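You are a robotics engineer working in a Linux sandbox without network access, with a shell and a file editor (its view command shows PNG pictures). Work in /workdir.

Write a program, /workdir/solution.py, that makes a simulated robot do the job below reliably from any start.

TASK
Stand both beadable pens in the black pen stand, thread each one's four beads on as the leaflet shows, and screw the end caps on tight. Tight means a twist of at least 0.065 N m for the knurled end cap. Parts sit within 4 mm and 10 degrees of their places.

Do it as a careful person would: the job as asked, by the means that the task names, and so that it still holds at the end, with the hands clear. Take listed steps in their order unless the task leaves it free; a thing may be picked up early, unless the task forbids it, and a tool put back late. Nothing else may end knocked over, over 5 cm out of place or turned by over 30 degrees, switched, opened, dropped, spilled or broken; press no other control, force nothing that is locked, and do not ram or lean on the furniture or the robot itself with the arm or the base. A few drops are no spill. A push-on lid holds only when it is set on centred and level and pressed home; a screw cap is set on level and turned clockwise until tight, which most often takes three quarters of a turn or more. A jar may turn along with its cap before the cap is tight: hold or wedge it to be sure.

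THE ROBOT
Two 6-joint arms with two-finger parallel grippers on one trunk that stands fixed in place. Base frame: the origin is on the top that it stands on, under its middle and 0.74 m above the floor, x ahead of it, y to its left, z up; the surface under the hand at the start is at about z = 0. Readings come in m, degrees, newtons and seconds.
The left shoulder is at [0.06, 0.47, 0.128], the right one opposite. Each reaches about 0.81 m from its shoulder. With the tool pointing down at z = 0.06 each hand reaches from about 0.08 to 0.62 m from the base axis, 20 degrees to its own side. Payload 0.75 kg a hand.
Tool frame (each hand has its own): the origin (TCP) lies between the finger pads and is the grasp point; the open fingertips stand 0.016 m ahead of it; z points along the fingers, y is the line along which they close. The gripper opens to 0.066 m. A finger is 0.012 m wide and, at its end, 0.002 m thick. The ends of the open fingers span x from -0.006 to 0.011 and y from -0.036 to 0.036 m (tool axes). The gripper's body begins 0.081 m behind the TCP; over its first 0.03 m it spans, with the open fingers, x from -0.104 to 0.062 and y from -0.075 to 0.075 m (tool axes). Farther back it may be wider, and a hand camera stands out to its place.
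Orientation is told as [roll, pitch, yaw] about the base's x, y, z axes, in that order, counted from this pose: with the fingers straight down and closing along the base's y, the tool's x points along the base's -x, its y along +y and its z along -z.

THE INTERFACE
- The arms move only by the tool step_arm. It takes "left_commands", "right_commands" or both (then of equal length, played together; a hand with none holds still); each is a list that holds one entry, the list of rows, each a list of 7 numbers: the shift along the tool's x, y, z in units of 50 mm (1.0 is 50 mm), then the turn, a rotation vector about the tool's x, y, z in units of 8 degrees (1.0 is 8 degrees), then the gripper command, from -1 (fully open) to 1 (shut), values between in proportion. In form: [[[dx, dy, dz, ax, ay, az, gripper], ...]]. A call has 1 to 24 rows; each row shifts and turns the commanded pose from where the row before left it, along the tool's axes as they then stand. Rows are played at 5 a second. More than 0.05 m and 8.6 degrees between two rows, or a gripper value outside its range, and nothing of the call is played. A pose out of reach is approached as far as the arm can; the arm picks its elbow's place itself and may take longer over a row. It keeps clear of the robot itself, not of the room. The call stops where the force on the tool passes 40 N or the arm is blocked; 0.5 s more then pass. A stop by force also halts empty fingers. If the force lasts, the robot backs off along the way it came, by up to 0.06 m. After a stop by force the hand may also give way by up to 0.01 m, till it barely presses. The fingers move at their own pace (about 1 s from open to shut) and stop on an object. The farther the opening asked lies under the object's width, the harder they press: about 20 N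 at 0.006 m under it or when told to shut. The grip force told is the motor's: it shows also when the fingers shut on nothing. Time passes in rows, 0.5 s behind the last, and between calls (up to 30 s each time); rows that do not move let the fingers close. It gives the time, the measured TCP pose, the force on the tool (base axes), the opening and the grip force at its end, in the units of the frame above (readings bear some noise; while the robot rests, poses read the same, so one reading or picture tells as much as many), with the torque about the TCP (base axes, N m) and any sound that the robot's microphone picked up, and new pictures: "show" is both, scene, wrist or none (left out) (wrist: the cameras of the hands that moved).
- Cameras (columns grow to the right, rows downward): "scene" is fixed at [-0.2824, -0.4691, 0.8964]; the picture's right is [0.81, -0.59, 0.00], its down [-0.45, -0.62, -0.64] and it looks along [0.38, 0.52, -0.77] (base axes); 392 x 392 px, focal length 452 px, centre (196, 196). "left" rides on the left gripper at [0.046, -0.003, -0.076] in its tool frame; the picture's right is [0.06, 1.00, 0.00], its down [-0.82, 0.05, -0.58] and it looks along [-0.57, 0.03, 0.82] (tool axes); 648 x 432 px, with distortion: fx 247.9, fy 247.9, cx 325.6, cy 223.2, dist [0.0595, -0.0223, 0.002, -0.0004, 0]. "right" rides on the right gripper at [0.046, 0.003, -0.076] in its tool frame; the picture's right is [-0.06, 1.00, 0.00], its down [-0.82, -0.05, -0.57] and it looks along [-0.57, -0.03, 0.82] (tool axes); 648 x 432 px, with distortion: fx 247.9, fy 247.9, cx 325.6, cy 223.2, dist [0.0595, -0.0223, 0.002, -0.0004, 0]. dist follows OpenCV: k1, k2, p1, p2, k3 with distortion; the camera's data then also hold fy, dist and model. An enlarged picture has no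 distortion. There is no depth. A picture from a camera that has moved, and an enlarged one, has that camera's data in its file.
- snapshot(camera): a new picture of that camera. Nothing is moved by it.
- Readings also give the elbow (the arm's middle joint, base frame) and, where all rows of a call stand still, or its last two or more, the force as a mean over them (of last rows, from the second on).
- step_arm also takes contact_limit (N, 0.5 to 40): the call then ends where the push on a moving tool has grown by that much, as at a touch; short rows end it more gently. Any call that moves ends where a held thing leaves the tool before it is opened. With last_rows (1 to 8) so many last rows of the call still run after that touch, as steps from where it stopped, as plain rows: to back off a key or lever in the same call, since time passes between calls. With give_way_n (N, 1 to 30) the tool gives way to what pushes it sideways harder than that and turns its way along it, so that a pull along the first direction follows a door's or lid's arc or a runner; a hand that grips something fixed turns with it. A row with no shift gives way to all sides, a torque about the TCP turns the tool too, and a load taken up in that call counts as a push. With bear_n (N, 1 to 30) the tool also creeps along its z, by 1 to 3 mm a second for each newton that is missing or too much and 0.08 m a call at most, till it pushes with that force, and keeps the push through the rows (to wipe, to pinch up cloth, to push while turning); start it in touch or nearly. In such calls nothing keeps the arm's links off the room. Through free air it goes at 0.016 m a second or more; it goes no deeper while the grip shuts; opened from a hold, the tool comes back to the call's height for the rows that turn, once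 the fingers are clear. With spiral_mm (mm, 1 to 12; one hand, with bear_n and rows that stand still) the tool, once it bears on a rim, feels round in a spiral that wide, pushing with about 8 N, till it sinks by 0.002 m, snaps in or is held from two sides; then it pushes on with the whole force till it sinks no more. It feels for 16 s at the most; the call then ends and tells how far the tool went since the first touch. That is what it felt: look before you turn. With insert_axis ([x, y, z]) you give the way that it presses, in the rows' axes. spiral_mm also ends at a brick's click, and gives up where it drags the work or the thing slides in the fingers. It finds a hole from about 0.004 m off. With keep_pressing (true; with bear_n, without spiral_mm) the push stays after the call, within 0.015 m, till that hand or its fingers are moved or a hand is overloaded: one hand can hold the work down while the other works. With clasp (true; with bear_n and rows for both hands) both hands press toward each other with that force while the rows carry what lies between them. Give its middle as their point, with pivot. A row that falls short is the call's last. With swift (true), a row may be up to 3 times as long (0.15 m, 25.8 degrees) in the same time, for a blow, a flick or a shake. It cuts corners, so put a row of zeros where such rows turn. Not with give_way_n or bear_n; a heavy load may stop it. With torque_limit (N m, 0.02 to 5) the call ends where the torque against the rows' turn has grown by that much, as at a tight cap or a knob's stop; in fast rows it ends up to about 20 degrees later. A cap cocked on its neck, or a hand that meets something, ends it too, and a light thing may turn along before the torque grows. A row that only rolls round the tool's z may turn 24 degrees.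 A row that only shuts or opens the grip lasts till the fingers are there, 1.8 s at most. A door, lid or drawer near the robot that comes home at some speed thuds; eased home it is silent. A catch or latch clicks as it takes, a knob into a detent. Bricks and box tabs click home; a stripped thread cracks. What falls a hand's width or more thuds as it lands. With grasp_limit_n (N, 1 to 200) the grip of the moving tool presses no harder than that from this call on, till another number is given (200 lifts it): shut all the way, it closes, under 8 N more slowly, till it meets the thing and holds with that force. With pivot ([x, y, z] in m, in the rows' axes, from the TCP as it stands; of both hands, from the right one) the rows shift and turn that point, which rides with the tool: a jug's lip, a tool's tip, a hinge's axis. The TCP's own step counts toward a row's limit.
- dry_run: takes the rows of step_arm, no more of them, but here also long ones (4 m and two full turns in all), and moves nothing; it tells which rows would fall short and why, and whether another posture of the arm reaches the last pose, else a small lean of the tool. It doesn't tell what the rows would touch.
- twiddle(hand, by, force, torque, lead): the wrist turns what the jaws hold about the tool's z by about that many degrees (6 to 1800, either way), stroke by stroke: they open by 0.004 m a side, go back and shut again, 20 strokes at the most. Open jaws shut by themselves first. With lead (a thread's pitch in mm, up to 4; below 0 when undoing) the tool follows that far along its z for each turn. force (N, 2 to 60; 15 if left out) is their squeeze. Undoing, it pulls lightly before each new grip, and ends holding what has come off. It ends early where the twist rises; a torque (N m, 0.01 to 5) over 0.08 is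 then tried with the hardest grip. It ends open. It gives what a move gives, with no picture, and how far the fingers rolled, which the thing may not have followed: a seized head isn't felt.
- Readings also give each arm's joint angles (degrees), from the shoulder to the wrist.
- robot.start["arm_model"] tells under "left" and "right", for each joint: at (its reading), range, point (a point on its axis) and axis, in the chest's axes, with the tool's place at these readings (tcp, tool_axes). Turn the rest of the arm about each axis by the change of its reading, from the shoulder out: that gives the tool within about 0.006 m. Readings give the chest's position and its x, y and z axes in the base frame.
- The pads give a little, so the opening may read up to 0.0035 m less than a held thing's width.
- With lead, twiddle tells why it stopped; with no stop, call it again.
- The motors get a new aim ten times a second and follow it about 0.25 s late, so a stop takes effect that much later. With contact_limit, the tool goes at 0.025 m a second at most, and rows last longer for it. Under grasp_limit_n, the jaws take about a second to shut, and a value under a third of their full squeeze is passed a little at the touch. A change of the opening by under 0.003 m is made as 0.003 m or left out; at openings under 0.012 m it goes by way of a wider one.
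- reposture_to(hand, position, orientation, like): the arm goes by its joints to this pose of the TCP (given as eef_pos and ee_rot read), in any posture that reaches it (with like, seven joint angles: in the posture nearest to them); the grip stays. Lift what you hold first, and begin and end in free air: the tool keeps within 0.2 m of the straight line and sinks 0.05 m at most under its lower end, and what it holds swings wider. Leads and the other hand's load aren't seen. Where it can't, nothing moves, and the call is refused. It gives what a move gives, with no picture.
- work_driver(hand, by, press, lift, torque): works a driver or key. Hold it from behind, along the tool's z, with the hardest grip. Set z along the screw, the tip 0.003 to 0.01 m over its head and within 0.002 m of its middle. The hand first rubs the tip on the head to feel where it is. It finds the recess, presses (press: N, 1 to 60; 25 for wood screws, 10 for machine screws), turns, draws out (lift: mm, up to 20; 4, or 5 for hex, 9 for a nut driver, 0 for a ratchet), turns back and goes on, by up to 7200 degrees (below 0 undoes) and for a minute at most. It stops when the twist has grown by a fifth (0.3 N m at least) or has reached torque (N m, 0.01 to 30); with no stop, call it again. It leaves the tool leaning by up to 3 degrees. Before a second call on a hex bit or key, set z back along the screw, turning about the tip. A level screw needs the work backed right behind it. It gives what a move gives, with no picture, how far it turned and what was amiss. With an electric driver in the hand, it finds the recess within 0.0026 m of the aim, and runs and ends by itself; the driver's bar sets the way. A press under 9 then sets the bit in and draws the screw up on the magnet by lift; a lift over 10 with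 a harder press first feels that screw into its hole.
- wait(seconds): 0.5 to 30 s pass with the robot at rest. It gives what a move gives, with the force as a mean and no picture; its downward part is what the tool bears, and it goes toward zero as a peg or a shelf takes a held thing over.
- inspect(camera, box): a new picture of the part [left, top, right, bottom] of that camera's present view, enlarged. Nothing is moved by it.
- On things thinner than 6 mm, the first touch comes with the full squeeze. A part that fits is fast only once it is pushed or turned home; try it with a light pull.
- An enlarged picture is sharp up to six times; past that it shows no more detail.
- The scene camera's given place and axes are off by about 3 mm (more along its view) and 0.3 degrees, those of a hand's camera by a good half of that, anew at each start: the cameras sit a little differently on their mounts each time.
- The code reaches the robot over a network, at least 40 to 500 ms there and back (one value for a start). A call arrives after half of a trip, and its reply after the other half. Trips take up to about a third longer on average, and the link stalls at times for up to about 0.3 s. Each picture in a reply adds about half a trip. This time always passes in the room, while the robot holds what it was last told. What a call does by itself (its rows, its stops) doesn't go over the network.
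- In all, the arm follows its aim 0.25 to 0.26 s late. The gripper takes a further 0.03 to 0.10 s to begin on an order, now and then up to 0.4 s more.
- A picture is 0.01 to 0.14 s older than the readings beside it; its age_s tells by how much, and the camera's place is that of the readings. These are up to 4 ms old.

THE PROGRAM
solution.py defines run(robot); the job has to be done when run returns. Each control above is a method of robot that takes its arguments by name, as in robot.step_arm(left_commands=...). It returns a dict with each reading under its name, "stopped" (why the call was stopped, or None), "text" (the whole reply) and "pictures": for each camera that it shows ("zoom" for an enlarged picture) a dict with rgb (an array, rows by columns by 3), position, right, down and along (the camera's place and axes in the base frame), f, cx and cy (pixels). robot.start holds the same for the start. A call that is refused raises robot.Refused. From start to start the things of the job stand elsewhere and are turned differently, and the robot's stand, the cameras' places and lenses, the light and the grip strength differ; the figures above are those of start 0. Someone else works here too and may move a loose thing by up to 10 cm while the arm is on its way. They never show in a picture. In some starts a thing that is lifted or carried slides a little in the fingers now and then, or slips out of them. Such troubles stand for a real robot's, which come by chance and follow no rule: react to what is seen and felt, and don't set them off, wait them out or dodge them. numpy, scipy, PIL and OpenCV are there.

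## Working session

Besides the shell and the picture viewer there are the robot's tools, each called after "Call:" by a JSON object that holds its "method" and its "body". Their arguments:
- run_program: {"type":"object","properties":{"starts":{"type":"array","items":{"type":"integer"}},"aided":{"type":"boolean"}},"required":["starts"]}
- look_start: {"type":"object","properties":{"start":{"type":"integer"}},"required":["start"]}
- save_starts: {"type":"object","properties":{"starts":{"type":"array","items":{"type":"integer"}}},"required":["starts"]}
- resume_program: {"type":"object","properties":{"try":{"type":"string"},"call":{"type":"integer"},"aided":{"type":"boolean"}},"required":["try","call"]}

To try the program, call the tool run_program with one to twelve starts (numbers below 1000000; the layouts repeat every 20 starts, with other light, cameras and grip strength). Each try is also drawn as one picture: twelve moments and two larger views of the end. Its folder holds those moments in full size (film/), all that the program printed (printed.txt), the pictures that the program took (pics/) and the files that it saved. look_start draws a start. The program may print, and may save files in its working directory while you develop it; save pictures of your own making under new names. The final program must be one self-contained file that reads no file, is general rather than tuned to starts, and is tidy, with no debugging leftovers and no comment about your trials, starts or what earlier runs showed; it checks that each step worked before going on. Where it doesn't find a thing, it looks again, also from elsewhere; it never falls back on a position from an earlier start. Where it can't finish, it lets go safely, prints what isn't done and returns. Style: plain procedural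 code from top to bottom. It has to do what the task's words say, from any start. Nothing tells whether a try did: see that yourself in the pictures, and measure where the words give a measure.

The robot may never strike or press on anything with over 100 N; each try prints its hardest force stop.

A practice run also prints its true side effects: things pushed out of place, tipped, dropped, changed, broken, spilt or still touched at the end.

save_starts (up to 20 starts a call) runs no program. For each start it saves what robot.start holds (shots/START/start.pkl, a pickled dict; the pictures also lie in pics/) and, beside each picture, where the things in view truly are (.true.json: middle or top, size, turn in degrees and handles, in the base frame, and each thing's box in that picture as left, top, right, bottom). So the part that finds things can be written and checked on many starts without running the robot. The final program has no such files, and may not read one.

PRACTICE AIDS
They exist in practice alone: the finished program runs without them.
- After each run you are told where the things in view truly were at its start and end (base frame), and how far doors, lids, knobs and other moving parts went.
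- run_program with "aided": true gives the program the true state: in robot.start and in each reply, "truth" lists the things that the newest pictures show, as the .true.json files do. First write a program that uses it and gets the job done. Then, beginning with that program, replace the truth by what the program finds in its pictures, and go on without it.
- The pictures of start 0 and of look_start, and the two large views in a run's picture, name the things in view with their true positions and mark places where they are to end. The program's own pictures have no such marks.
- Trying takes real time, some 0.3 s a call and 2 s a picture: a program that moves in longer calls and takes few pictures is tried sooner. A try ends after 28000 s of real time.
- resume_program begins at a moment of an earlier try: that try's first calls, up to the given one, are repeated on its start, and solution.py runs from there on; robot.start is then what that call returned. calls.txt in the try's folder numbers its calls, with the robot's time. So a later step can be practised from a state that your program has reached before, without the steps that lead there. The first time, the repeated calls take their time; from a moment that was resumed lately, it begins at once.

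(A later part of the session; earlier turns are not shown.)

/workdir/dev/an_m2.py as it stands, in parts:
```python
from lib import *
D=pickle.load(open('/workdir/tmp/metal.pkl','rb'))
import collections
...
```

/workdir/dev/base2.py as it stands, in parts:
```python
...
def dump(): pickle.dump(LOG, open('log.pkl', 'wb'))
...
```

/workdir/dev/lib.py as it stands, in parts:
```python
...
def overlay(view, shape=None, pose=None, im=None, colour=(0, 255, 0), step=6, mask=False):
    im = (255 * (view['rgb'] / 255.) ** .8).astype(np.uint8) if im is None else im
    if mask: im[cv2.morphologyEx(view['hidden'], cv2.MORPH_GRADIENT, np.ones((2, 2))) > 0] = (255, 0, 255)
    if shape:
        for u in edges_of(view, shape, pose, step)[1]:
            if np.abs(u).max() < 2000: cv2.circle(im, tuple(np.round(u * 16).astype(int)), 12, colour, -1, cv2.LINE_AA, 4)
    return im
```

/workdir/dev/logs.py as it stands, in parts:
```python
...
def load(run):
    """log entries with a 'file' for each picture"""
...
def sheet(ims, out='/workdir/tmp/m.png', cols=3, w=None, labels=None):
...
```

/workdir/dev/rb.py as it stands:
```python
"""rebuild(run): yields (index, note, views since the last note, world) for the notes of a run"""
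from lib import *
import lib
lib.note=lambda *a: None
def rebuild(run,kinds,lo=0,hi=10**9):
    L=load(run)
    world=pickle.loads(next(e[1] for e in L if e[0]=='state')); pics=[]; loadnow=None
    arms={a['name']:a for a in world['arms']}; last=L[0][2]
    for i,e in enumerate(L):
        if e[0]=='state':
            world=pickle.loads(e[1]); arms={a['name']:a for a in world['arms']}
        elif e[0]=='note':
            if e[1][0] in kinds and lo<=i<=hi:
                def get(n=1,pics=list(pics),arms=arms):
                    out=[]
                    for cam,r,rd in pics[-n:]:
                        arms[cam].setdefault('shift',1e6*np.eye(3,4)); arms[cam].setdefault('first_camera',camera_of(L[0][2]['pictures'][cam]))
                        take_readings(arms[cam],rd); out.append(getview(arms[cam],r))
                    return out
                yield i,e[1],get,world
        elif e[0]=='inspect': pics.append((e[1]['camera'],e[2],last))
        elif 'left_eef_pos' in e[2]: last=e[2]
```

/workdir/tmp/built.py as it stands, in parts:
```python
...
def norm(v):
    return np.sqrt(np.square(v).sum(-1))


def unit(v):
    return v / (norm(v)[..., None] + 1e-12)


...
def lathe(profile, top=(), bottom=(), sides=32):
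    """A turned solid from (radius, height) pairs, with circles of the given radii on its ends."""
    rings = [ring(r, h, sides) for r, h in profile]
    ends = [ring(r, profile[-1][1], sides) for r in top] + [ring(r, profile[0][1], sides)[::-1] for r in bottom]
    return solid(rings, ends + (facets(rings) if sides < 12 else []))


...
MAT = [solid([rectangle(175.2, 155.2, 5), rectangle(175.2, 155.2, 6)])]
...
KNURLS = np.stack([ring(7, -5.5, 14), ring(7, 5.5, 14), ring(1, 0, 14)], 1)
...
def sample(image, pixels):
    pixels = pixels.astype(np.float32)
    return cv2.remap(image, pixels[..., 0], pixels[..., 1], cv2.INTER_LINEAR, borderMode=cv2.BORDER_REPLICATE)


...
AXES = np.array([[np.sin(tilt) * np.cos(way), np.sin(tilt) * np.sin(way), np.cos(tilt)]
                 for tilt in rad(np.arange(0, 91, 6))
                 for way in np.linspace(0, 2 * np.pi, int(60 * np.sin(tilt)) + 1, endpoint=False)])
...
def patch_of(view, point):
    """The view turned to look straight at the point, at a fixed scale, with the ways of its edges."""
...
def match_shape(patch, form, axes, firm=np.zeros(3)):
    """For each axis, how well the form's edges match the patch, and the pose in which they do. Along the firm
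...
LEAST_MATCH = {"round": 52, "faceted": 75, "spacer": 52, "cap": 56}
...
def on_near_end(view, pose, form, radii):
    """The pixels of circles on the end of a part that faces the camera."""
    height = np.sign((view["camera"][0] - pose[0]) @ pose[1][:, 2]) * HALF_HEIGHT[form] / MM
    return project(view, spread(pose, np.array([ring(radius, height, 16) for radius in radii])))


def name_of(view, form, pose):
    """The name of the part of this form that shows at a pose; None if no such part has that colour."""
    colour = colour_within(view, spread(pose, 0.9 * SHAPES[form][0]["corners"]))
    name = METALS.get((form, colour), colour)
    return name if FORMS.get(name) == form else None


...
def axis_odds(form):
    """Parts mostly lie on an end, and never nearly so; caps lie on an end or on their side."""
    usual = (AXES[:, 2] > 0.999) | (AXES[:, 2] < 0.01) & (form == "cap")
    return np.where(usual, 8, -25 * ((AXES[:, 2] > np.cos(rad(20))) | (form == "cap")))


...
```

View /workdir/tmp/m.png

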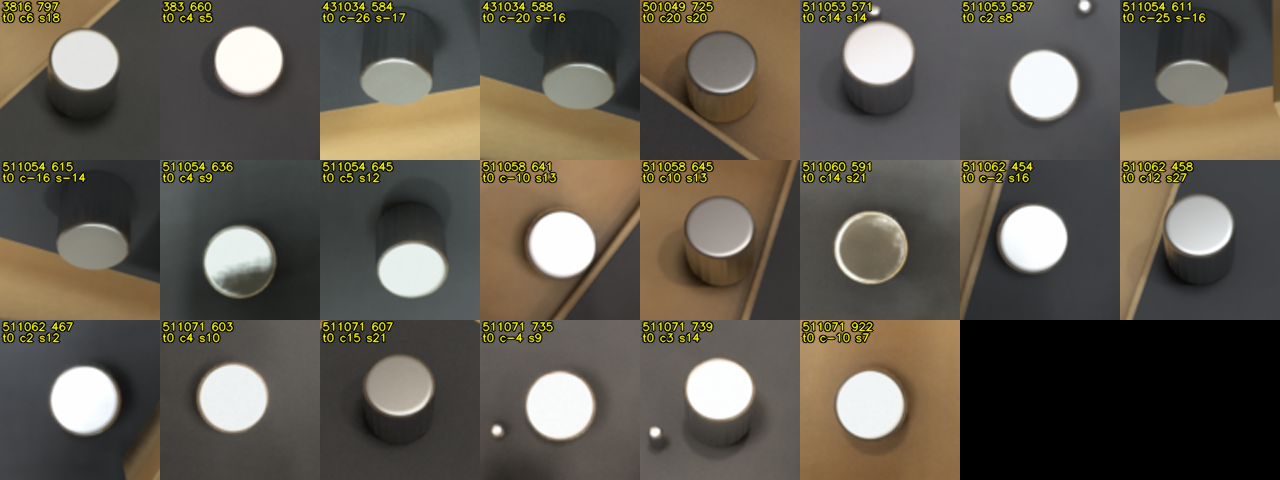

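```bash
cd /workdir/dev; python3 an_align.py 051 | tail -8; python3 an_align.py 050 | tail -8; cat > an_m3.py <<'E'
from lib import *
import lib
D=pickle.load(open('/workdir/tmp/metal.pkl','rb'))
cap=[lathe([(6.5, -7), (7, -6.4), (7, 6.4), (6.5, 7)], (6.5,), (6.5,))]
lib.KNURLED=[{**cap[0], "borders": np.vstack([cap[0]["borders"], KNURLS])}]
out=[]
for d in D:
    v=d['view']; patch=patch_of(v,d['pose'][0]); r={}
    for form in ('cap','spacer'):
        s,p=match_shape(patch,form,AXES); s+=axis_odds(form)-LEAST_MATCH[form]; k=s.argmax()
        way=unit(v['camera'][0]-p[k][0])
        r[form]=dict(scores=s.astype(np.float32),pose=p[k],face=abs(way@p[k][1][:,2]),rings=np.median(sample(v['rgb'],on_near_end(v,p[k],form,(0.6,1.2,2,2.8,3.6,4.6,5.5))),(1,2)),name=name_of(v,form,p[k]))
    out.append(r)
pickle.dump(out,open('/workdir/tmp/metal2.pkl','wb'))
E
time python3 an_m3.py
```

```text
cap 20 mean [0.03 0.17] sd [0.99 0.67] norm pct [1.1 1.6 2.  2.3]
   ['051_start1054', 1323, 'cap', 'left'] -2.2 0.8 z153 [0.6, 1.1, 1.1] [2, 2, 2]
   ['051_start1059', 948, 'cap', 'left'] -1.4 -0.0 z154 [-1.0, 0.5, 1.6] [1, 17, 17]
bead 92 mean [0.03 0.19] sd [0.51 0.63] norm pct [0.7 1.2 1.5 1.7]
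   ['051_start1054', 578, 'gold', 'left'] -0.7 0.2 z154 [0.7, 0.4, 1.8, 0.9] [13, 13, 13, 13]
cap forces
[[-0.5, -0.5], [0.8, -0.1], [0.3, 6.6], [0.4, 0.2], [5.0, 6.1], [1.1, 1.1], [-0.4, 1.5], [1.0, 1.0], [-0.2, 1.6], [1.0, 1.2], [0.5, 1.6], [0.5, -0.2], [0.9, 1.6], [-1.9, -1.9], [1.5, 0.6], [1.0, -0.5], [0.5, -0.8], [1.2, 3.7], [1.4, 1.6], [-1.5, 0.0]]
   ['050_start1070', 1110, 'cap', 'right'] -1.5 1.2 z152 [0.0, 0.2, 2.3] [12, 5, 1]
   ['050_start1090', 1497, 'cap', 'left'] -1.9 1.4 z154 [-0.5, 1.0, 1.0] [1, 0, 1]
bead 100 mean [-0.42 -0.09] sd [0.74 0.63] norm pct [0.8 1.5 2.  3.7]
   ['050_start1050', 522, 'yellow', 'right'] -2.1 -2.6 z151 [7.1, 12.7] [3, 4]
   ['050_start1050', 545, 'yellow', 'right'] -2.9 -0.9 z151 [6.4] [4]
   ['050_start1050', 566, 'yellow', 'right'] -3.2 -1.8 z151 [7.6, 12.1] [3, 4]
cap forces
[[0.2, 1.5], [1.3, 1.3], [0.8, 0.1], [0.8, 0.7], [7.8], [0.7, 0.8], [0.9, 0.9], [0.5, 3.2], [0.4, 1.7], [1.0, 2.0], [1.3, 0.5], [-0.8, 1.7], [1.0, 0.9], [0.0, 7.0], [4.5, 4.6], [0.3, 1.2], [-0.9, 2.5], [0.7, 1.2], [0.9, 0.3], [7.3], [0.2, 2.3], [0.8, 0.9], [0.6, 4.0], [1.0, 1.0], [0.1, 0.0], [4.3, 4.3]]
real	1m38.721s
user	1m38.531s
sys	0m0.360s
```

```bash
cd /workdir/dev; cat > an_m4.py <<'E'
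from lib import *
D=pickle.load(open('/workdir/tmp/metal.pkl','rb')); M=pickle.load(open('/workdir/tmp/metal2.pkl','rb'))
for nm in ('knur','silv','gold'):
    for tl in (0,1,2,3,4):
        S=[(d,m) for d,m in zip(D,M) if d['truth']['name'][:4]==nm and int(round(d['truth']['tilt']/45))==tl]
        if not S: continue
        mar=[m['cap']['scores'].max()-m['spacer']['scores'].max() for d,m in S]
        ratio=[m['spacer']['rings'][1]/m['spacer']['rings'][5] for d,m in S if m['spacer']['face']>.5]
        print(nm,tl*45,len(S),'margin',np.percentile(mar,[0,2,10,50,90,98,100]).round(),'ratio',len(ratio),np.percentile(ratio,[0,2,10,50,90,98,100]).round(2) if ratio else '')
ims=[];labs=[]
for d,m in zip(D,M):
    mar=m['cap']['scores'].max()-m['spacer']['scores'].max(); ratio=m['spacer']['rings'][1]/m['spacer']['rings'][5]
    cap=d['truth']['name'][:4]=='knur'
    if (cap and mar<3) or (not cap and (mar>-20 or (ratio>.55 and m['spacer']['face']>.5))):
        ims.append(patch_of(d['view'],d['pose'][0])['rgb']); labs.append('%s %d %s\nt%d c%.0f s%.0f r%.2f f%.1f'%(d['run'][1:3]+d['run'][9:],d['i'],d['truth']['name'][:4],d['truth']['tilt'],m['cap']['scores'].max(),m['spacer']['scores'].max(),ratio,m['spacer']['face']))
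print(len(ims)); sheet(ims[:64],cols=8,w=160,labels=labs)
E
python3 an_m4.py
```

```text
knur 0 298 margin [-21. -10.  -1.  13.  28.  33.  47.] ratio 294 [0.73 0.89 0.99 1.   1.02 1.05 1.33]
knur 45 17 margin [-12. -11.  -8.  -4.  21.  25.  25.] ratio 13 [0.95 0.95 0.95 0.99 1.01 1.01 1.01]
knur 90 120 margin [-18.  32.  41.  53.  64.  71.  76.] ratio 66 [0.09 0.12 0.89 1.04 1.17 1.25 1.31]
knur 180 33 margin [ 2.  6. 13. 16. 23. 26. 26.] ratio 33 [0.22 0.24 0.27 0.3  0.98 1.   1.01]
silv 0 145 margin [-74. -67. -60. -42. -29. -23. -14.] ratio 145 [0.08 0.1  0.12 0.21 0.38 0.53 0.6 ]
silv 45 14 margin [-56. -56. -54. -41. -26. -24. -24.] ratio 14 [0.07 0.09 0.18 0.6  0.76 0.82 0.84]
silv 90 12 margin [-45. -43. -34. -26.  -9.  13.  18.] ratio 8 [0.49 0.49 0.5  0.61 0.75 0.76 0.77]
silv 180 10 margin [-74. -71. -59. -45. -36. -30. -29.] ratio 10 [0.19 0.2  0.24 0.34 0.41 0.5  0.52]
gold 0 141 margin [-61. -60. -55. -42. -30. -24. -19.] ratio 141 [0.08 0.1  0.14 0.29 0.5  0.55 0.78]
gold 45 36 margin [-60. -57. -54. -36. -24. -22. -19.] ratio 36 [0.13 0.15 0.21 0.48 0.94 1.01 1.08]
107
```

View /workdir/tmp/m.png

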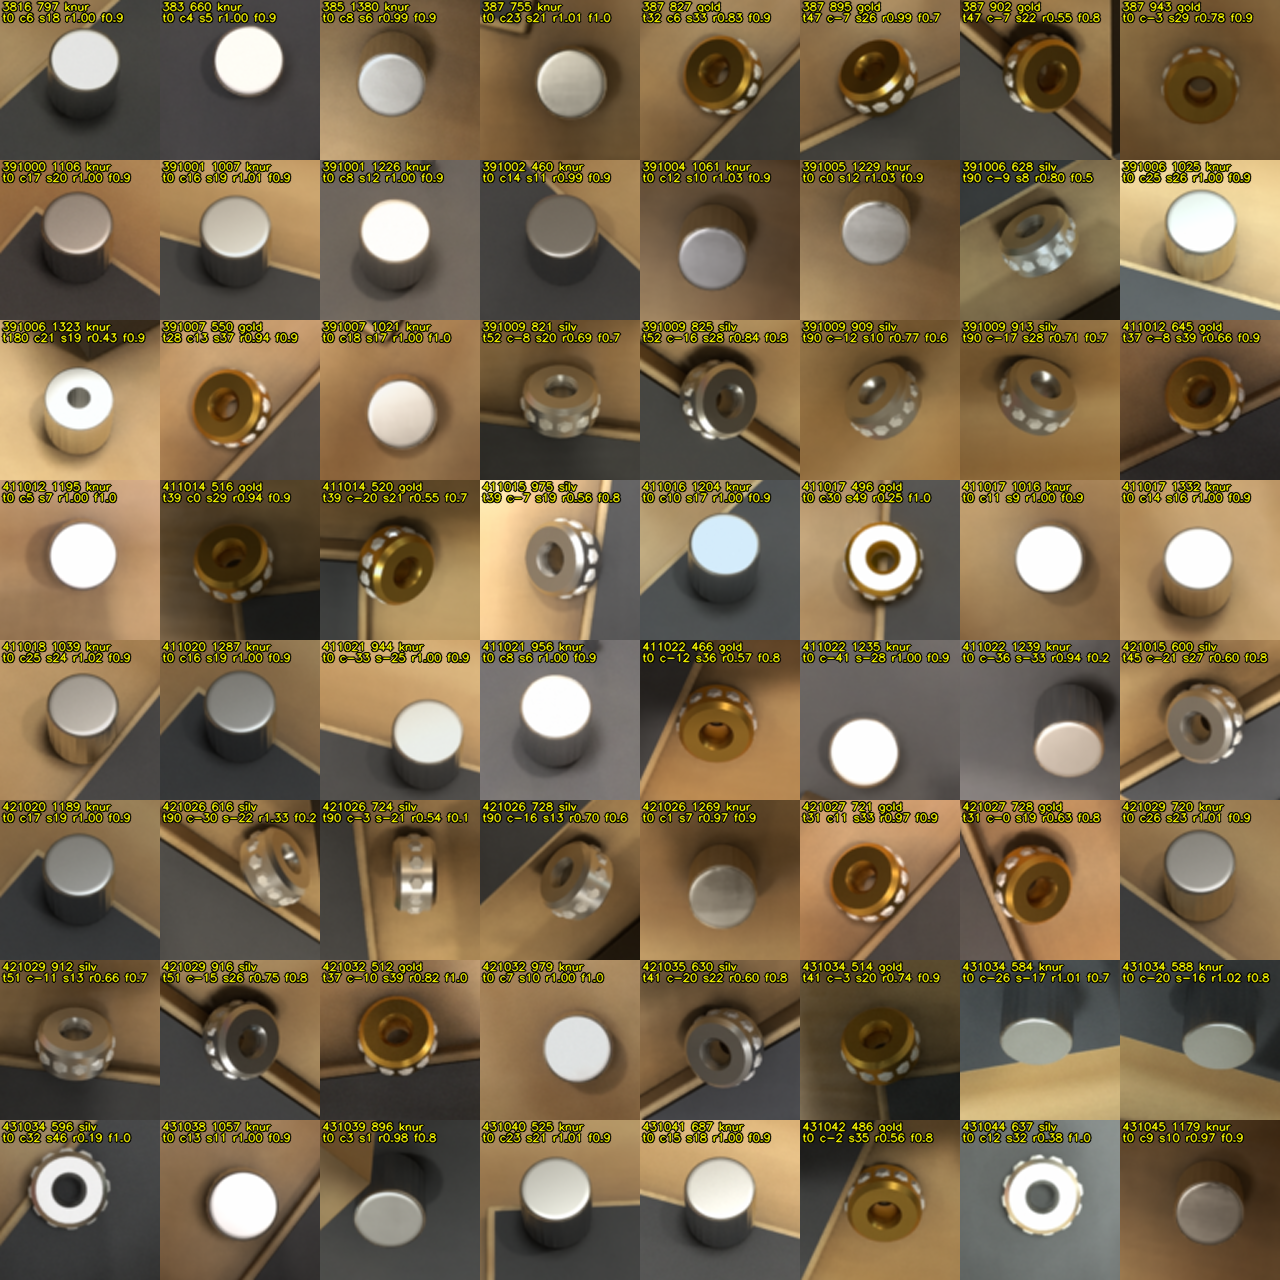

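```bash
cd /workdir/dev; cat > an_m5.py <<'E'
from lib import *
D=pickle.load(open('/workdir/tmp/metal.pkl','rb')); M=pickle.load(open('/workdir/tmp/metal2.pkl','rb'))
for d,m in zip(D,M):
    v=d['view']; g=np.log(sample(v['rgb'],on_near_end(v,m['spacer']['pose'],'spacer',(2.4,4.4))).astype(float)+10)
    m['step']=norm(g[0]-g[1]).mean(); m['med']=np.median(norm(g[0]-g[1]))
for key in ('step','med'):
  for nm in ('knur','silv','gold'):
    for tl in (0,1,2,3,4):
        S=[m[key] for d,m in zip(D,M) if d['truth']['name'][:4]==nm and int(round(d['truth']['tilt']/45))==tl and max(m['spacer']['scores'].max(),m['cap']['scores'].max())>0]
        if S: print(key,nm,tl*45,len(S),np.percentile(S,[0,2,10,50,90,98,100]).round(2))
import itertools
for pen,bias in ((0,0),(0,10),(25,0),(20,6),(25,6)):
    res={'cap':[],'sp':[]}
    for k,g in itertools.groupby(zip(D,M),key=lambda x:(x[0]['run'],x[0]['seq'])):
        g=[x for x in g if max(x[1]['spacer']['scores'].max(),x[1]['cap']['scores'].max())>0][:2]
        if len(g)<2: continue
        c=sum(m['cap']['scores']+bias for d,m in g)-axis_odds('cap'); s=sum(m['spacer']['scores']-pen*(m['med']<.12) for d,m in g)-axis_odds('spacer')
        res['cap' if g[0][0]['truth']['name'][:4]=='knur' else 'sp'].append(c.max()-s.max())
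    print(pen,bias,len(res['cap']),np.sort(res['cap'])[:6].round(),len(res['sp']),np.sort(res['sp'])[-6:].round())
E
python3 an_m5.py
```

```text
step knur 0 284 [0.   0.   0.   0.02 0.1  0.37 1.14]
step knur 45 11 [0.09 0.09 0.1  0.12 0.13 0.13 0.14]
step knur 90 118 [0.03 0.04 0.08 0.28 0.46 0.63 0.85]
step knur 180 33 [0.17 0.21 0.26 0.81 1.   1.08 1.13]
step silv 0 145 [0.82 0.97 1.28 2.18 2.99 3.3  3.69]
step silv 45 14 [0.58 0.58 0.59 0.83 1.53 1.82 1.9 ]
step silv 90 9 [0.52 0.52 0.53 0.72 1.06 1.1  1.11]
step silv 180 10 [1.09 1.09 1.1  1.46 2.31 2.84 2.97]
step gold 0 141 [0.85 0.99 1.18 2.32 3.05 3.25 3.41]
step gold 45 36 [0.48 0.48 0.59 1.04 1.86 1.94 1.99]
med knur 0 284 [0.   0.   0.   0.02 0.07 0.24 1.14]
med knur 45 11 [0.08 0.08 0.08 0.09 0.14 0.15 0.15]
med knur 90 118 [0.03 0.03 0.07 0.19 0.35 0.54 1.16]
med knur 180 33 [0.02 0.04 0.14 0.29 0.37 0.44 0.49]
med silv 0 145 [0.69 0.8  1.29 2.17 3.   3.17 3.33]
med silv 45 14 [0.4  0.43 0.54 0.81 1.05 1.34 1.41]
med silv 90 9 [0.38 0.39 0.43 0.49 0.92 0.97 0.98]
med silv 180 10 [1.1  1.11 1.14 1.55 2.36 2.65 2.72]
med gold 0 141 [0.85 0.95 1.12 2.3  3.15 3.28 3.44]
med gold 45 36 [0.36 0.41 0.52 1.11 1.88 2.04 2.08]
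0 0 211 [-4. -3. -1.  1.  3.  4.] 177 [-66. -63. -60. -56. -50. -19.]
0 10 211 [16. 17. 19. 21. 23. 24.] 177 [-46. -43. -40. -36. -30.   1.]
25 0 211 [25. 28. 29. 31. 32. 32.] 177 [-66. -63. -60. -56. -50.   6.]
20 6 211 [37. 39. 40. 41. 43. 44.] 177 [-54. -51. -48. -44. -38.  13.]
25 6 211 [37. 40. 41. 43. 44. 44.] 177 [-54. -51. -48. -44. -38.  18.]
```

```bash
cd /workdir/dev; python3 show.py 051_start1058 0 1660 step,grasp,closed,mount,set\ down,lost,board,examined,lift | cut -c1-170 | head -120; cat an_t.py
```

```text
77 c54 t93 board right moved (0.2 0.0 0.1) turned [-0.2 -0.  -0.2] share 0.95 score 0.79
107 c69 t110 board left moved (-0.3 -0.0 0.1) turned [ 0.3 -0.4  0.1] share 0.96 score 0.75
133 c81 t110 step pink pink
134 c81 t110 grasp pink cost 0.00 left (156.2 184.2 76.0) yaw-0 p-0 open 32
148 c89 t130 closed pink False w10.9 (2.1 -0.5 25.2) lean2 skew1
154 c91 t132 mount pink left yaw-82 p1 holds True
202 c115 t162 step teal teal
203 c115 t162 grasp teal cost 0.00 right (155.0 -191.6 76.0) yaw75 p-0 open 32
220 c125 t179 closed teal False w10.9 (2.6 0.4 25.3) lean2 skew0
226 c127 t181 mount teal right yaw84 p2 holds True
280 c153 t209 step blue teal
297 c162 t225 board left moved (-0.8 1.5 0.1) turned [-0.1 -0.4  0.4] share 0.98 score 1.00
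298 c162 t225 examined blue (78.2 277.4 7.7) t70/az92 hole -0.02
299 c162 t225 grasp blue cost 0.00 left (78.4 272.7 17.0) yaw-88 p10 open 32
318 c172 t240 closed blue False w15.9 (2.4 -3.3 9.1) lean81 skew1
324 c174 t242 mount blue left None holds True
325 c174 t242 set down blue cost 13.37 (175.1 75.8 18.2) yaw165 p-10
347 c189 t290 board left moved (0.2 -0.4 0.1) turned [ 0.2  0.  -0.1] share 0.81 score 1.00
348 c189 t290 examined blue (173.7 76.5 7.8) t90/az166 hole 0.76
349 c189 t290 grasp blue cost 0.00 left (166.1 80.7 15.0) yaw151 p40 open 32
365 c198 t306 closed blue True w33.0 (-2.3 3.0 16.2) lean-49 skew17
374 c205 t317 board left moved (34.2 -0.2 0.1) turned [ 0.  -0.   0.1] share 0.68 score 0.43
403 c220 t329 board left moved (3.7 0.2 -0.8) turned [ 1.1  0.1 -0.2] share 0.59 score 1.00
404 c220 t329 examined blue (174.2 76.5 8.0) t90/az166 hole 0.76
405 c220 t329 grasp blue cost 0.00 left (174.9 79.4 18.0) yaw76 p-0 open 32
422 c230 t344 closed blue False w15.9 (2.1 0.4 9.9) lean147 skew89
428 c232 t346 mount blue left None holds True
429 c232 t346 set down blue cost 10.62 (-48.4 98.9 18.8) yaw105 p10
448 c245 t400 board left moved (0.0 0.0 0.0) turned [0. 0. 0.] share 0.00 score 1.00
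449 c245 t400 examined blue (-47.1 94.3 6.3) t91/az-165 hole -0.77
450 c245 t400 grasp blue cost 0.00 left (-43.1 95.3 19.4) yaw-165 p-40 open 32
465 c253 t410 closed blue False w15.9 (5.6 -0.6 12.8) lean-134 skew-3
471 c255 t411 mount blue left yaw60 p46 holds True
506 c272 t432 LOST blue (134.9 -50.2 178.8)
512 c275 t434 step purple pink
523 c282 t446 board right moved (-0.2 1.4 -0.1) turned [-0.1  0.1  0.1] share 1.00 score 1.00
524 c282 t446 examined purple (156.0 -151.4 14.2) t0/az133 hole 1.00
525 c282 t446 grasp purple cost 0.00 right (156.7 -154.3 24.2) yaw-77 p-0 open 32
542 c292 t463 closed purple False w16.6 (2.6 -0.0 10.1) lean-0 skew-1
548 c294 t465 mount purple right yaw90 p-0 holds True
595 c316 t489 LOST purple (116.6 24.3 176.7)
601 c319 t491 step yellow teal
623 c332 t514 board right moved (0.5 -2.2 -0.2) turned [-0.2 -0.  -0.3] share 0.99 score 1.00
624 c332 t514 examined white (48.7 -214.0 13.2) t0/az-112 hole 1.00
635 c338 t520 board right moved (0.7 0.2 -0.5) turned [ 0.1 -0.1 -0. ] share 1.00 score 1.00
636 c338 t520 examined silver (159.1 -255.0 9.8) t0/az59 hole 1.90
647 c344 t526 board right moved (-0.3 -0.1 -0.4) turned [-0.  -0.3  0. ] share 1.00 score 1.00
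648 c344 t526 examined silver (87.0 -283.6 8.1) t0/az98 hole -1.90
678 c362 t562 board right moved (-0.6 -0.5 0.3) turned [-0.  -0.2 -0. ] share 0.92 score 0.70
700 c373 t575 board left moved (-1.2 -0.0 0.2) turned [ 0.  0. -0.] share 0.06 score 0.15
722 c384 t584 board left moved (0.4 0.0 1.4) turned [-0.1 -0.3  0.1] share 0.14 score 1.00
723 c384 t584 examined yellow (-59.2 208.8 12.2) t1/az-176 hole 1.00
724 c384 t584 grasp yellow cost 0.00 left (-60.1 209.2 23.5) yaw154 p-10 open 32
738 c392 t603 closed yellow False w19.1 (3.4 1.7 10.2) lean-12 skew-1
746 c398 t613 board left moved (-1.5 0.0 -1.1) turned [ 0.  -0.1 -0.1] share 0.06 score 0.17
772 c411 t622 board left moved (0.6 -0.1 1.2) turned [ 0.4 -0.2 -0.2] share 0.17 score 1.00
773 c411 t622 examined yellow (-58.1 207.9 12.3) t0/az-168 hole 1.00
774 c411 t622 grasp yellow cost 0.00 left (-58.8 208.6 23.6) yaw132 p-10 open 32
788 c419 t642 closed yellow False w18.1 (3.3 -0.6 10.8) lean-12 skew-0
794 c421 t644 mount yellow left None holds True
795 c421 t644 set down yellow cost 4.87 (14.4 94.8 19.5) yaw180 p-22
814 c434 t690 board left moved (0.0 0.0 0.0) turned [ 0.  0. -0.] share 0.00 score 1.00
815 c434 t690 examined yellow (12.0 93.4 12.6) t0/az-123 hole 1.00
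816 c434 t690 grasp yellow cost 0.00 right (16.8 94.4 22.9) yaw12 p10 open 32
836 c446 t719 closed yellow False w16.9 (4.0 0.6 9.1) lean10 skew0
842 c448 t721 mount yellow right yaw75 p10 holds True
875 c463 t741 LOST yellow (130.2 -52.0 183.2)
881 c466 t743 step gold pink
898 c475 t759 board left moved (0.0 0.0 0.0) turned [0. 0. 0.] share 0.00 score 1.00
899 c475 t759 examined gold (-106.4 172.8 2.5) t0/az-174 hole 2.65
900 c475 t759 grasp gold cost 0.00 left (-106.9 173.0 18.3) yaw156 p-10 open 32
915 c483 t771 closed gold False w13.3 (3.8 0.9 18.8) lean-11 skew-1
916 t772 STOP step_arm stopped in row 3 (left hand): the held thing left the tool; the commanded pose is now the measured one
919 c485 t773 mount gold left None holds False
921 c485 t773 LOST gold (-106.3 174.4 54.2)
955 c505 t807 board left moved (-0.8 -0.0 -0.4) turned [ 0.  -0.1 -0. ] share 0.02 score 0.24
985 c520 t820 board left moved (0.0 0.0 0.0) turned [ 0.  0. -0.] share 0.00 score 1.00
986 c520 t820 examined gold (-106.2 173.9 2.3) t0/az-143 hole 1.90
987 c520 t820 grasp gold cost 0.00 left (-106.7 174.1 18.1) yaw157 p-10 open 32
1003 c529 t837 closed gold False w12.9 (3.8 -1.1 18.3) lean-11 skew-1
1004 t838 STOP step_arm stopped in row 3 (left hand): the held thing left the tool; the commanded pose is now the measured one
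1007 c531 t839 mount gold left None holds False
1009 c531 t839 LOST gold (-106.3 171.9 49.6)
1024 c540 t853 board left moved (1.6 0.0 0.9) turned [-0.   0.1  0. ] share 0.12 score 0.26
1056 c556 t865 board left moved (0.0 0.0 0.0) turned [0. 0. 0.] share 0.00 score 1.00
1057 c556 t865 examined gold (-108.1 172.3 2.5) t0/az-166 hole 1.90
1058 c556 t865 grasp gold cost 0.00 left (-108.6 172.6 18.3) yaw149 p-10 open 32
1080 c569 t887 closed gold False w13.9 (3.2 -1.8 17.6) lean-11 skew-1
1086 c571 t888 mount gold left yaw-90 p-11 holds True
1127 c590 t908 LOST gold (116.1 20.0 182.5)
1133 c593 t910 step silver teal
1134 c593 t910 grasp silver cost 0.00 right (160.7 -252.5 23.8) yaw59 p-0 open 32
1150 c602 t924 closed silver False w14.3 (1.2 0.2 12.5) lean2 skew0
1156 c604 t926 mount silver right yaw75 p1 holds True
1191 c620 t941 LOST silver (129.3 -54.9 182.0)
1197 c623 t943 step white pink
1198 c623 t943 grasp white cost 0.00 right (49.5 -214.6 24.6) yaw-37 p-10 open 32
1214 c632 t955 closed white False w16.3 (2.4 -0.7 11.2) lean-9 skew1
1220 c634 t956 mount white right yaw90 p-9 holds True
1257 c651 t974 LOST white (117.0 22.6 180.3)
1263 c654 t977 step green teal
1272 c660 t983 board right moved (0.1 0.1 0.0) turned [-0.2 -0.2  0. ] share 1.00 score 1.00
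1273 c660 t983 examined green (13.0 -283.8 6.7) t0/az-137 hole -0.98
1274 c660 t983 grasp green cost 0.00 right (13.1 -280.8 16.7) yaw88 p-0 open 32
1287 c667 t992 closed green False w16.6 (2.1 1.4 9.2) lean1 skew-0
1293 c669 t994 mount green right yaw75 p2 holds True
1328 c685 t1011 LOST green (130.7 -55.0 179.6)
1334 c688 t1013 step red pink
1344 c694 t1024 board left moved (0.4 -0.0 0.6) turned [ 0.5 -0.1 -0.4] share 0.42 score 1.00
1345 c694 t1024 examined red (156.4 52.7 7.7) t71/az135 hole -0.93
1346 c694 t1024 grasp red cost 0.00 left (158.5 53.9 19.4) yaw-150 p-30 open 32
1371 c708 t1052 closed red False w17.1 (4.4 1.3 11.9) lean-69 skew-69
1377 c710 t1053 mount red left None holds True
1378 c710 t1053 set down red cost 6.91 (-10.6 169.6 20.6) yaw-120 p10
1402 c725 t1087 board left moved (1.6 0.0 1.6) turned [ 0.3 -0.1 -0.2] share 0.13 score 0.32
1430 c739 t1092 board left moved (0.1 0.9 -0.1) turned [ 1.  -0.1 -0.5] share 0.30 score 1.00
1431 c739 t1092 examined red (21.1 179.7 13.5) t49/az156 hole -0.97
1432 c739 t1092 grasp red cost 0.00 left (20.5 179.9 24.0) yaw-24 p-20 open 32
1445 c746 t1101 closed red False w15.9 (3.0 0.8 9.4) lean27 skew-0
1451 c748 t1102 mount red left yaw0 p27 holds True
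from logs import *
import sys
L=load(sys.argv[1]); lo,hi=int(sys.argv[2]),int(sys.argv[3]); key=sys.argv[4].split(','); near=[float(x) for x in sys.argv[5].split(',')] if len(sys.argv)>5 else None
for i in range(lo,hi):
    e=L[i]
    if e[2]:
        r=e[2]; s='%d %s'%(i,e[0][:7])
        for n in ('left','right'):
            if n+'_commands' in e[1] or e[1].get('hand')==n: s+=' %s %s F%s w%.1f'%(n[0],np.round(np.array(r[n+'_eef_pos'])*1000,1).tolist(),r[n+'_force'],r[n+'_grip_width']*1000)
        for t in r.get('truth') or []:
            if any(k in t['name'] for k in key) and (near is None or np.hypot(t['centre'][0]-near[0],t['centre'][1]-near[1])<near[2]): s+=' | %s %s y%.0f t%.0f'%(t['name'][:6],np.round(np.array(t['centre'])*1000).astype(int).tolist(),t['yaw'],t['tilt'])
        print(s)
```

```bash
cd /workdir/dev; python3 - <<'E'
from logs import *
L=load('051_start1058'); last={}
for i,e in enumerate(L):
    if e[2]:
        for t in e[2].get('truth') or []:
            if ('board' in t['name'] and t['centre'][1]>0) or 'gold' in t['name'] or 'cap' in t['name'] and t['centre'][1]>0:
                c=np.array(t['centre']); k=t['name']
                if k not in last or np.abs(last[k]-c).max()>.004: print(i,e[0],k,c*1000,t['yaw']); last[k]=c
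E
python3 show.py 051_start1058 347 404 | cut -c1-150 | head -70; python3 show.py 051_start1058 1451 1660 | grep -v 'way\|trim\|spot' | cut -c1-190 | head -60
```

```text
0 start gold spacer bead [  1. 169.   4.] 102.0
8 step_arm bead board [100. 185.  25.] -90.0
9 inspect knurled end cap [205. 177.   7.] -85.0
434 step_arm gold spacer bead [-31. 159.   4.] 54.0
434 step_arm bead board [ 66. 152.  25.] -93.0
439 step_arm bead board [ 70. 153.  25.] -93.0
666 step_arm gold spacer bead [-95. 172.   4.] 57.0
666 step_arm bead board [  2. 157.  25.] -100.0
789 step_arm gold spacer bead [-101.  174.    4.] 58.0
789 step_arm bead board [ -4. 163.  25.] -100.0
940 step_arm bead board [ -6. 154.  25.] -101.0
1014 step_arm bead board [ -1. 151.  25.] -99.0
1081 step_arm gold spacer bead [-103.  170.   43.] 63.0
1088 step_arm gold spacer bead [ 40. 215. 227.] 139.0
1089 step_arm gold spacer bead [ 92.  -7. 178.] -155.0
1091 step_arm gold spacer bead [151.  -6. 177.] -155.0
1093 step_arm gold spacer bead [123.  24. 175.] -155.0
1099 step_arm gold spacer bead [120.  22. 154.] -155.0
1101 step_arm gold spacer bead [122.  21. 150.] -155.0
1109 step_arm gold spacer bead [121.  21. 145.] -155.0
1113 step_arm gold spacer bead [121.  21. 137.] -155.0
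1117 step_arm gold spacer bead [121.  22. 128.] -155.0
1124 step_arm gold spacer bead [122.  21. 101.] -156.0
1391 step_arm bead board [ 21. 158.  25.] -100.0
347 c189 t290 board left moved (0.2 -0.4 0.1) turned [ 0.2  0.  -0.1] share 0.81 score 1.00
348 c189 t290 examined blue (173.7 76.5 7.8) t90/az166 hole 0.76
349 c189 t290 grasp blue cost 0.00 left (166.1 80.7 15.0) yaw151 p40 open 32
352 c191 t295    way 3 4
357 c195 t303 sight blue moved (0.0 0.0 -1.8) t90/az166->t92/az166 score 68 share 0.77 blue
359 c196 t304    trim (0.7 -1.9 2.8) F0.2
361 c197 t305    trim (0.6 -0.3 0.7) F-1.5
362 c197 t305    trim (7.3 -4.0 -8.5) F-1.5
364 c198 t306    trim (-1.1 -2.4 -5.5) F6.9
365 c198 t306 closed blue True w33.0 (-2.3 3.0 16.2) lean-49 skew17
369 c201 t309    way 3 4
374 c205 t317 board left moved (34.2 -0.2 0.1) turned [ 0.  -0.   0.1] share 0.68 score 0.43
376 c206 t317 spot (165.7 202.5) cap -2
378 c207 t317 spot (156.7 51.5) red 4
380 c208 t317 spot (99.7 -100.5) cap -20
382 c209 t317 spot (150.7 215.5) silver -25
384 c210 t317 spot (173.7 -119.5) silver -18
386 c211 t317 spot (151.7 188.5) silver -23
388 c212 t317 spot (90.7 41.5) cap -19
390 c213 t317 spot (173.7 113.5) silver -16
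392 c214 t317 spot (172.7 230.5) silver -25
394 c215 t317 spot (172.7 253.5) silver -25
396 c216 t317 spot (149.7 -73.5) cap -19
397 c216 t317    way 3 4
401 c219 t329 examine blue (173.7 76.5 6.0) {'round': 44}
403 c220 t329 board left moved (3.7 0.2 -0.8) turned [ 1.1  0.1 -0.2] share 0.59 score 1.00
404 c220 t329 examined blue (174.2 76.5 8.0) t90/az166 hole 0.76
cpu 357 pictures 721
1451 c748 t1102 mount red left yaw0 p27 holds True
1453 t1105 STOP step_arm stopped in row 7 (left hand): the held thing left the tool; the commanded pose is now the measured one
1456 c750 t1106 mount red left None holds False
1458 c750 t1106 LOST red (20.4 179.3 219.1)
1465 c755 t1111 board left moved (2.4 -0.1 2.5) turned [ 1.2 -0.3 -1.2] share 0.22 score 0.27
1487 c766 t1116 examine red (-41.6 133.0 9.0) {'round': 15}
1491 c768 t1120 examine red (-41.8 134.2 12.9) {'round': 33}
1497 c772 t1129 examine red (-42.1 133.5 13.3) {'round': 30}
1499 c773 t1129 board left moved (-2.4 0.0 1.1) turned [0.  0.1 0. ] share 0.01 score 1.00
1500 c773 t1129 examined red (-42.4 133.6 13.3) t90/az-59 hole 1.16
1501 c773 t1129 grasp red cost 0.00 left (-46.4 140.1 20.4) yaw121 p30 open 32
1509 c779 t1139 sight red moved (-0.4 0.8 -0.9) t90/az-59->t90/az-59 score 73 share 0.81 red
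1520 c784 t1145 closed red False w15.9 (1.9 -0.3 10.9) lean122 skew-4
1523 c786 t1146 sight red moved (0.1 -1.0 2.2) t90/az121->t90/az121 score 42 share 0.93 red
1524 c786 t1146 load red (3.4 0.2 10.6) lean-58 skew4 w15.9
1526 c786 t1146 mount red left None holds True
1527 c786 t1146 set down red cost 2.08 (-41.6 154.9 18.7) yaw180 p-50
1534 t1170 STOP step_arm stopped in row 1 (left hand): the force on the tool passed its limit at 47 N (the readings are from after the stop); the commanded pose is now the measured one
1544 c799 t1180 examine red (-46.9 149.1 35.3) {'round': -7}
1548 c801 t1183 examine red (-46.9 149.1 35.3) {}
1554 c805 t1191 board left moved (-83.1 -33.0 -0.8) turned [  0.1  -0.6 -10.6] share 0.51 score 0.35
1578 c817 t1196 examine red (-39.7 148.4 8.1) {'round': 70}
1580 c818 t1196 board left moved (0.5 0.0 -0.0) turned [ 0.5  0.1 -0.3] share 0.13 score 1.00
1581 c818 t1196 examined red (-42.1 148.9 12.2) t0/az162 hole -0.99
1582 c818 t1196 grasp red cost 0.00 left (-39.2 147.9 22.2) yaw-18 p-0 open 32
1588 c822 t1203 sight red moved (0.1 -0.5 0.7) t0/az162->t0/az179 score 114 share 0.98 red
1595 c825 t1206 closed red False w16.9 (3.4 0.6 9.2) lean1 skew1
1598 c827 t1208 sight red moved (0.2 0.0 0.2) t0/az-169->t0/az-164 score 73 share 0.89 red
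1599 c827 t1208 load red (3.2 0.1 9.2) lean0 skew1 w16.9
1601 c827 t1208 mount red left yaw-90 p0 holds True
1610 c834 t1217 pen pink n=3 (116.2 20.4 47.3) t1/az-170 share 0.40 moved (-0.7 -2.6 -0.3)
1612 c835 t1217 sight red moved (-0.1 0.2 -0.1) t0/az45->t0/az-157 score 66 share 0.85 red
1613 c835 t1217 load red (3.3 0.1 9.2) lean0 skew0 w16.9
1622 c839 t1221 lower (0.4 0.3 0.3) None w16.9 F[0.6, -1.3, 0.3]
1630 c842 t1223 lower (-0.0 -0.2 -0.3) None w16.9 F[-0.8, 1.7, -1.7]
1636 c844 t1225 lower (-0.2 0.5 -0.8) None w16.9 F[0.8, 0.4, 0.2]
1640 c845 t1226 lower (-0.2 0.1 0.5) None w16.9 F[-0.1, -3.1, 0.1]
1644 c847 t1228 LOST red (115.4 19.5 180.3)
1648 c850 t1231 sight red moved (0.1 -0.0 0.7) t1/az-170->t0/az161 score 95 share 0.84 red
1650 c850 t1231 step cap teal
1655 c853 t1235 examine cap (74.5 136.1 13.0) {'cap': -38}
1659 c855 t1238 examine cap (74.5 136.1 13.0) {'cap': -47}
cpu 357 pictures 721
```

View /workdir/runs/051_start1058/film.png

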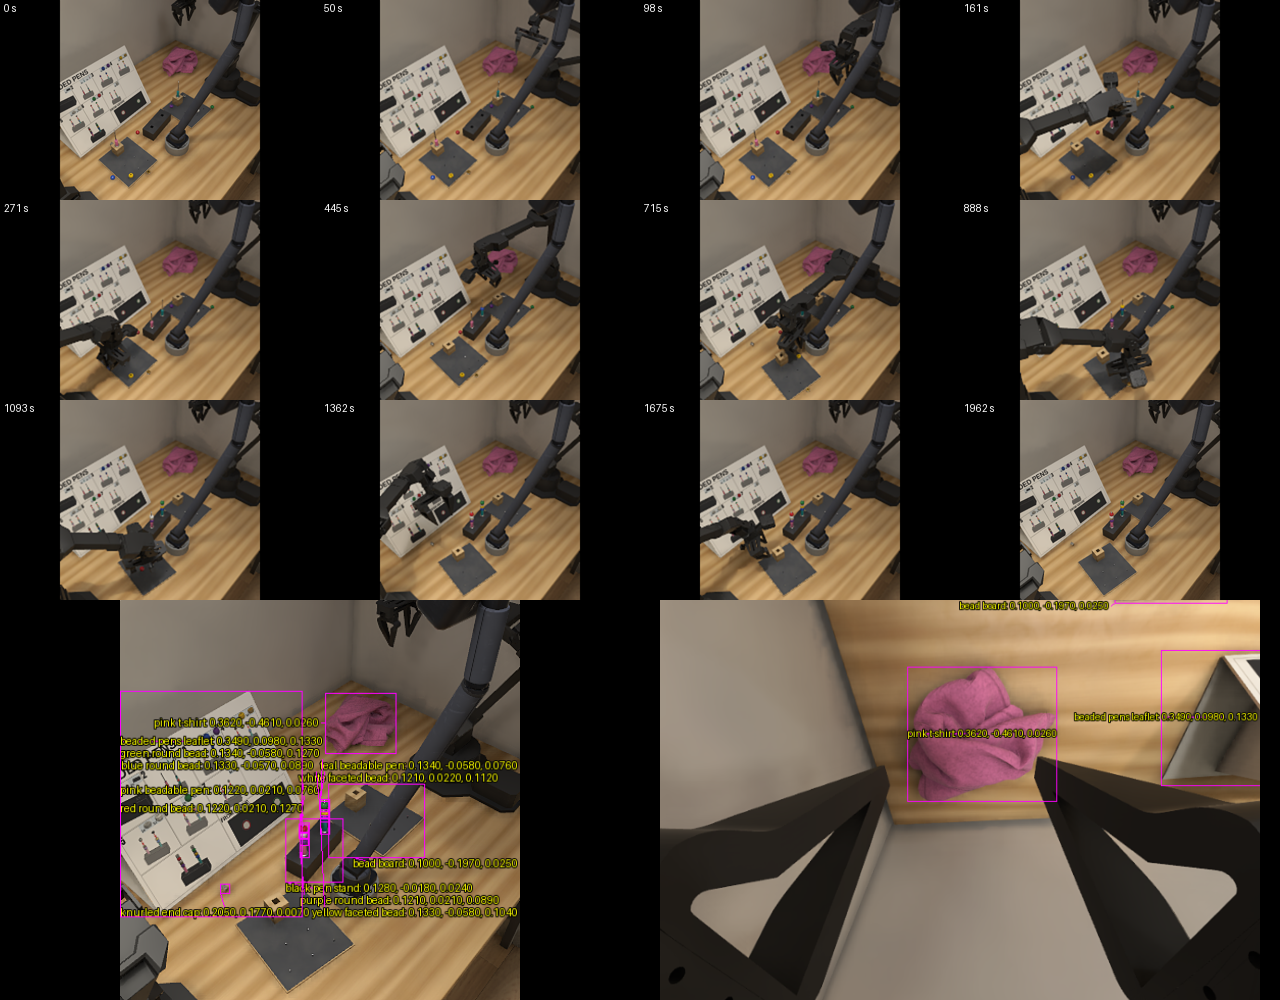

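```bash
cd /workdir/dev; cat > an_b2.py <<'E'
from rb import *
ims=[];labs=[]
for i,n,get,world in rebuild('051_start1058',['board']):
    if i in (374,403,448,700,746,955,1402,1465,1554):
        v=get()[0]; im=overlay(v,MAT,n[2],colour=(255,0,0),mask=True); im=overlay(v,MAT,n[3],im=im); ims.append(im); labs.append('%d share %.2f score %.2f'%(i,n[4],n[5]))
sheet(ims,cols=3,w=430,labels=labs)
E
python3 an_b2.py
```

```text
(no output)
```

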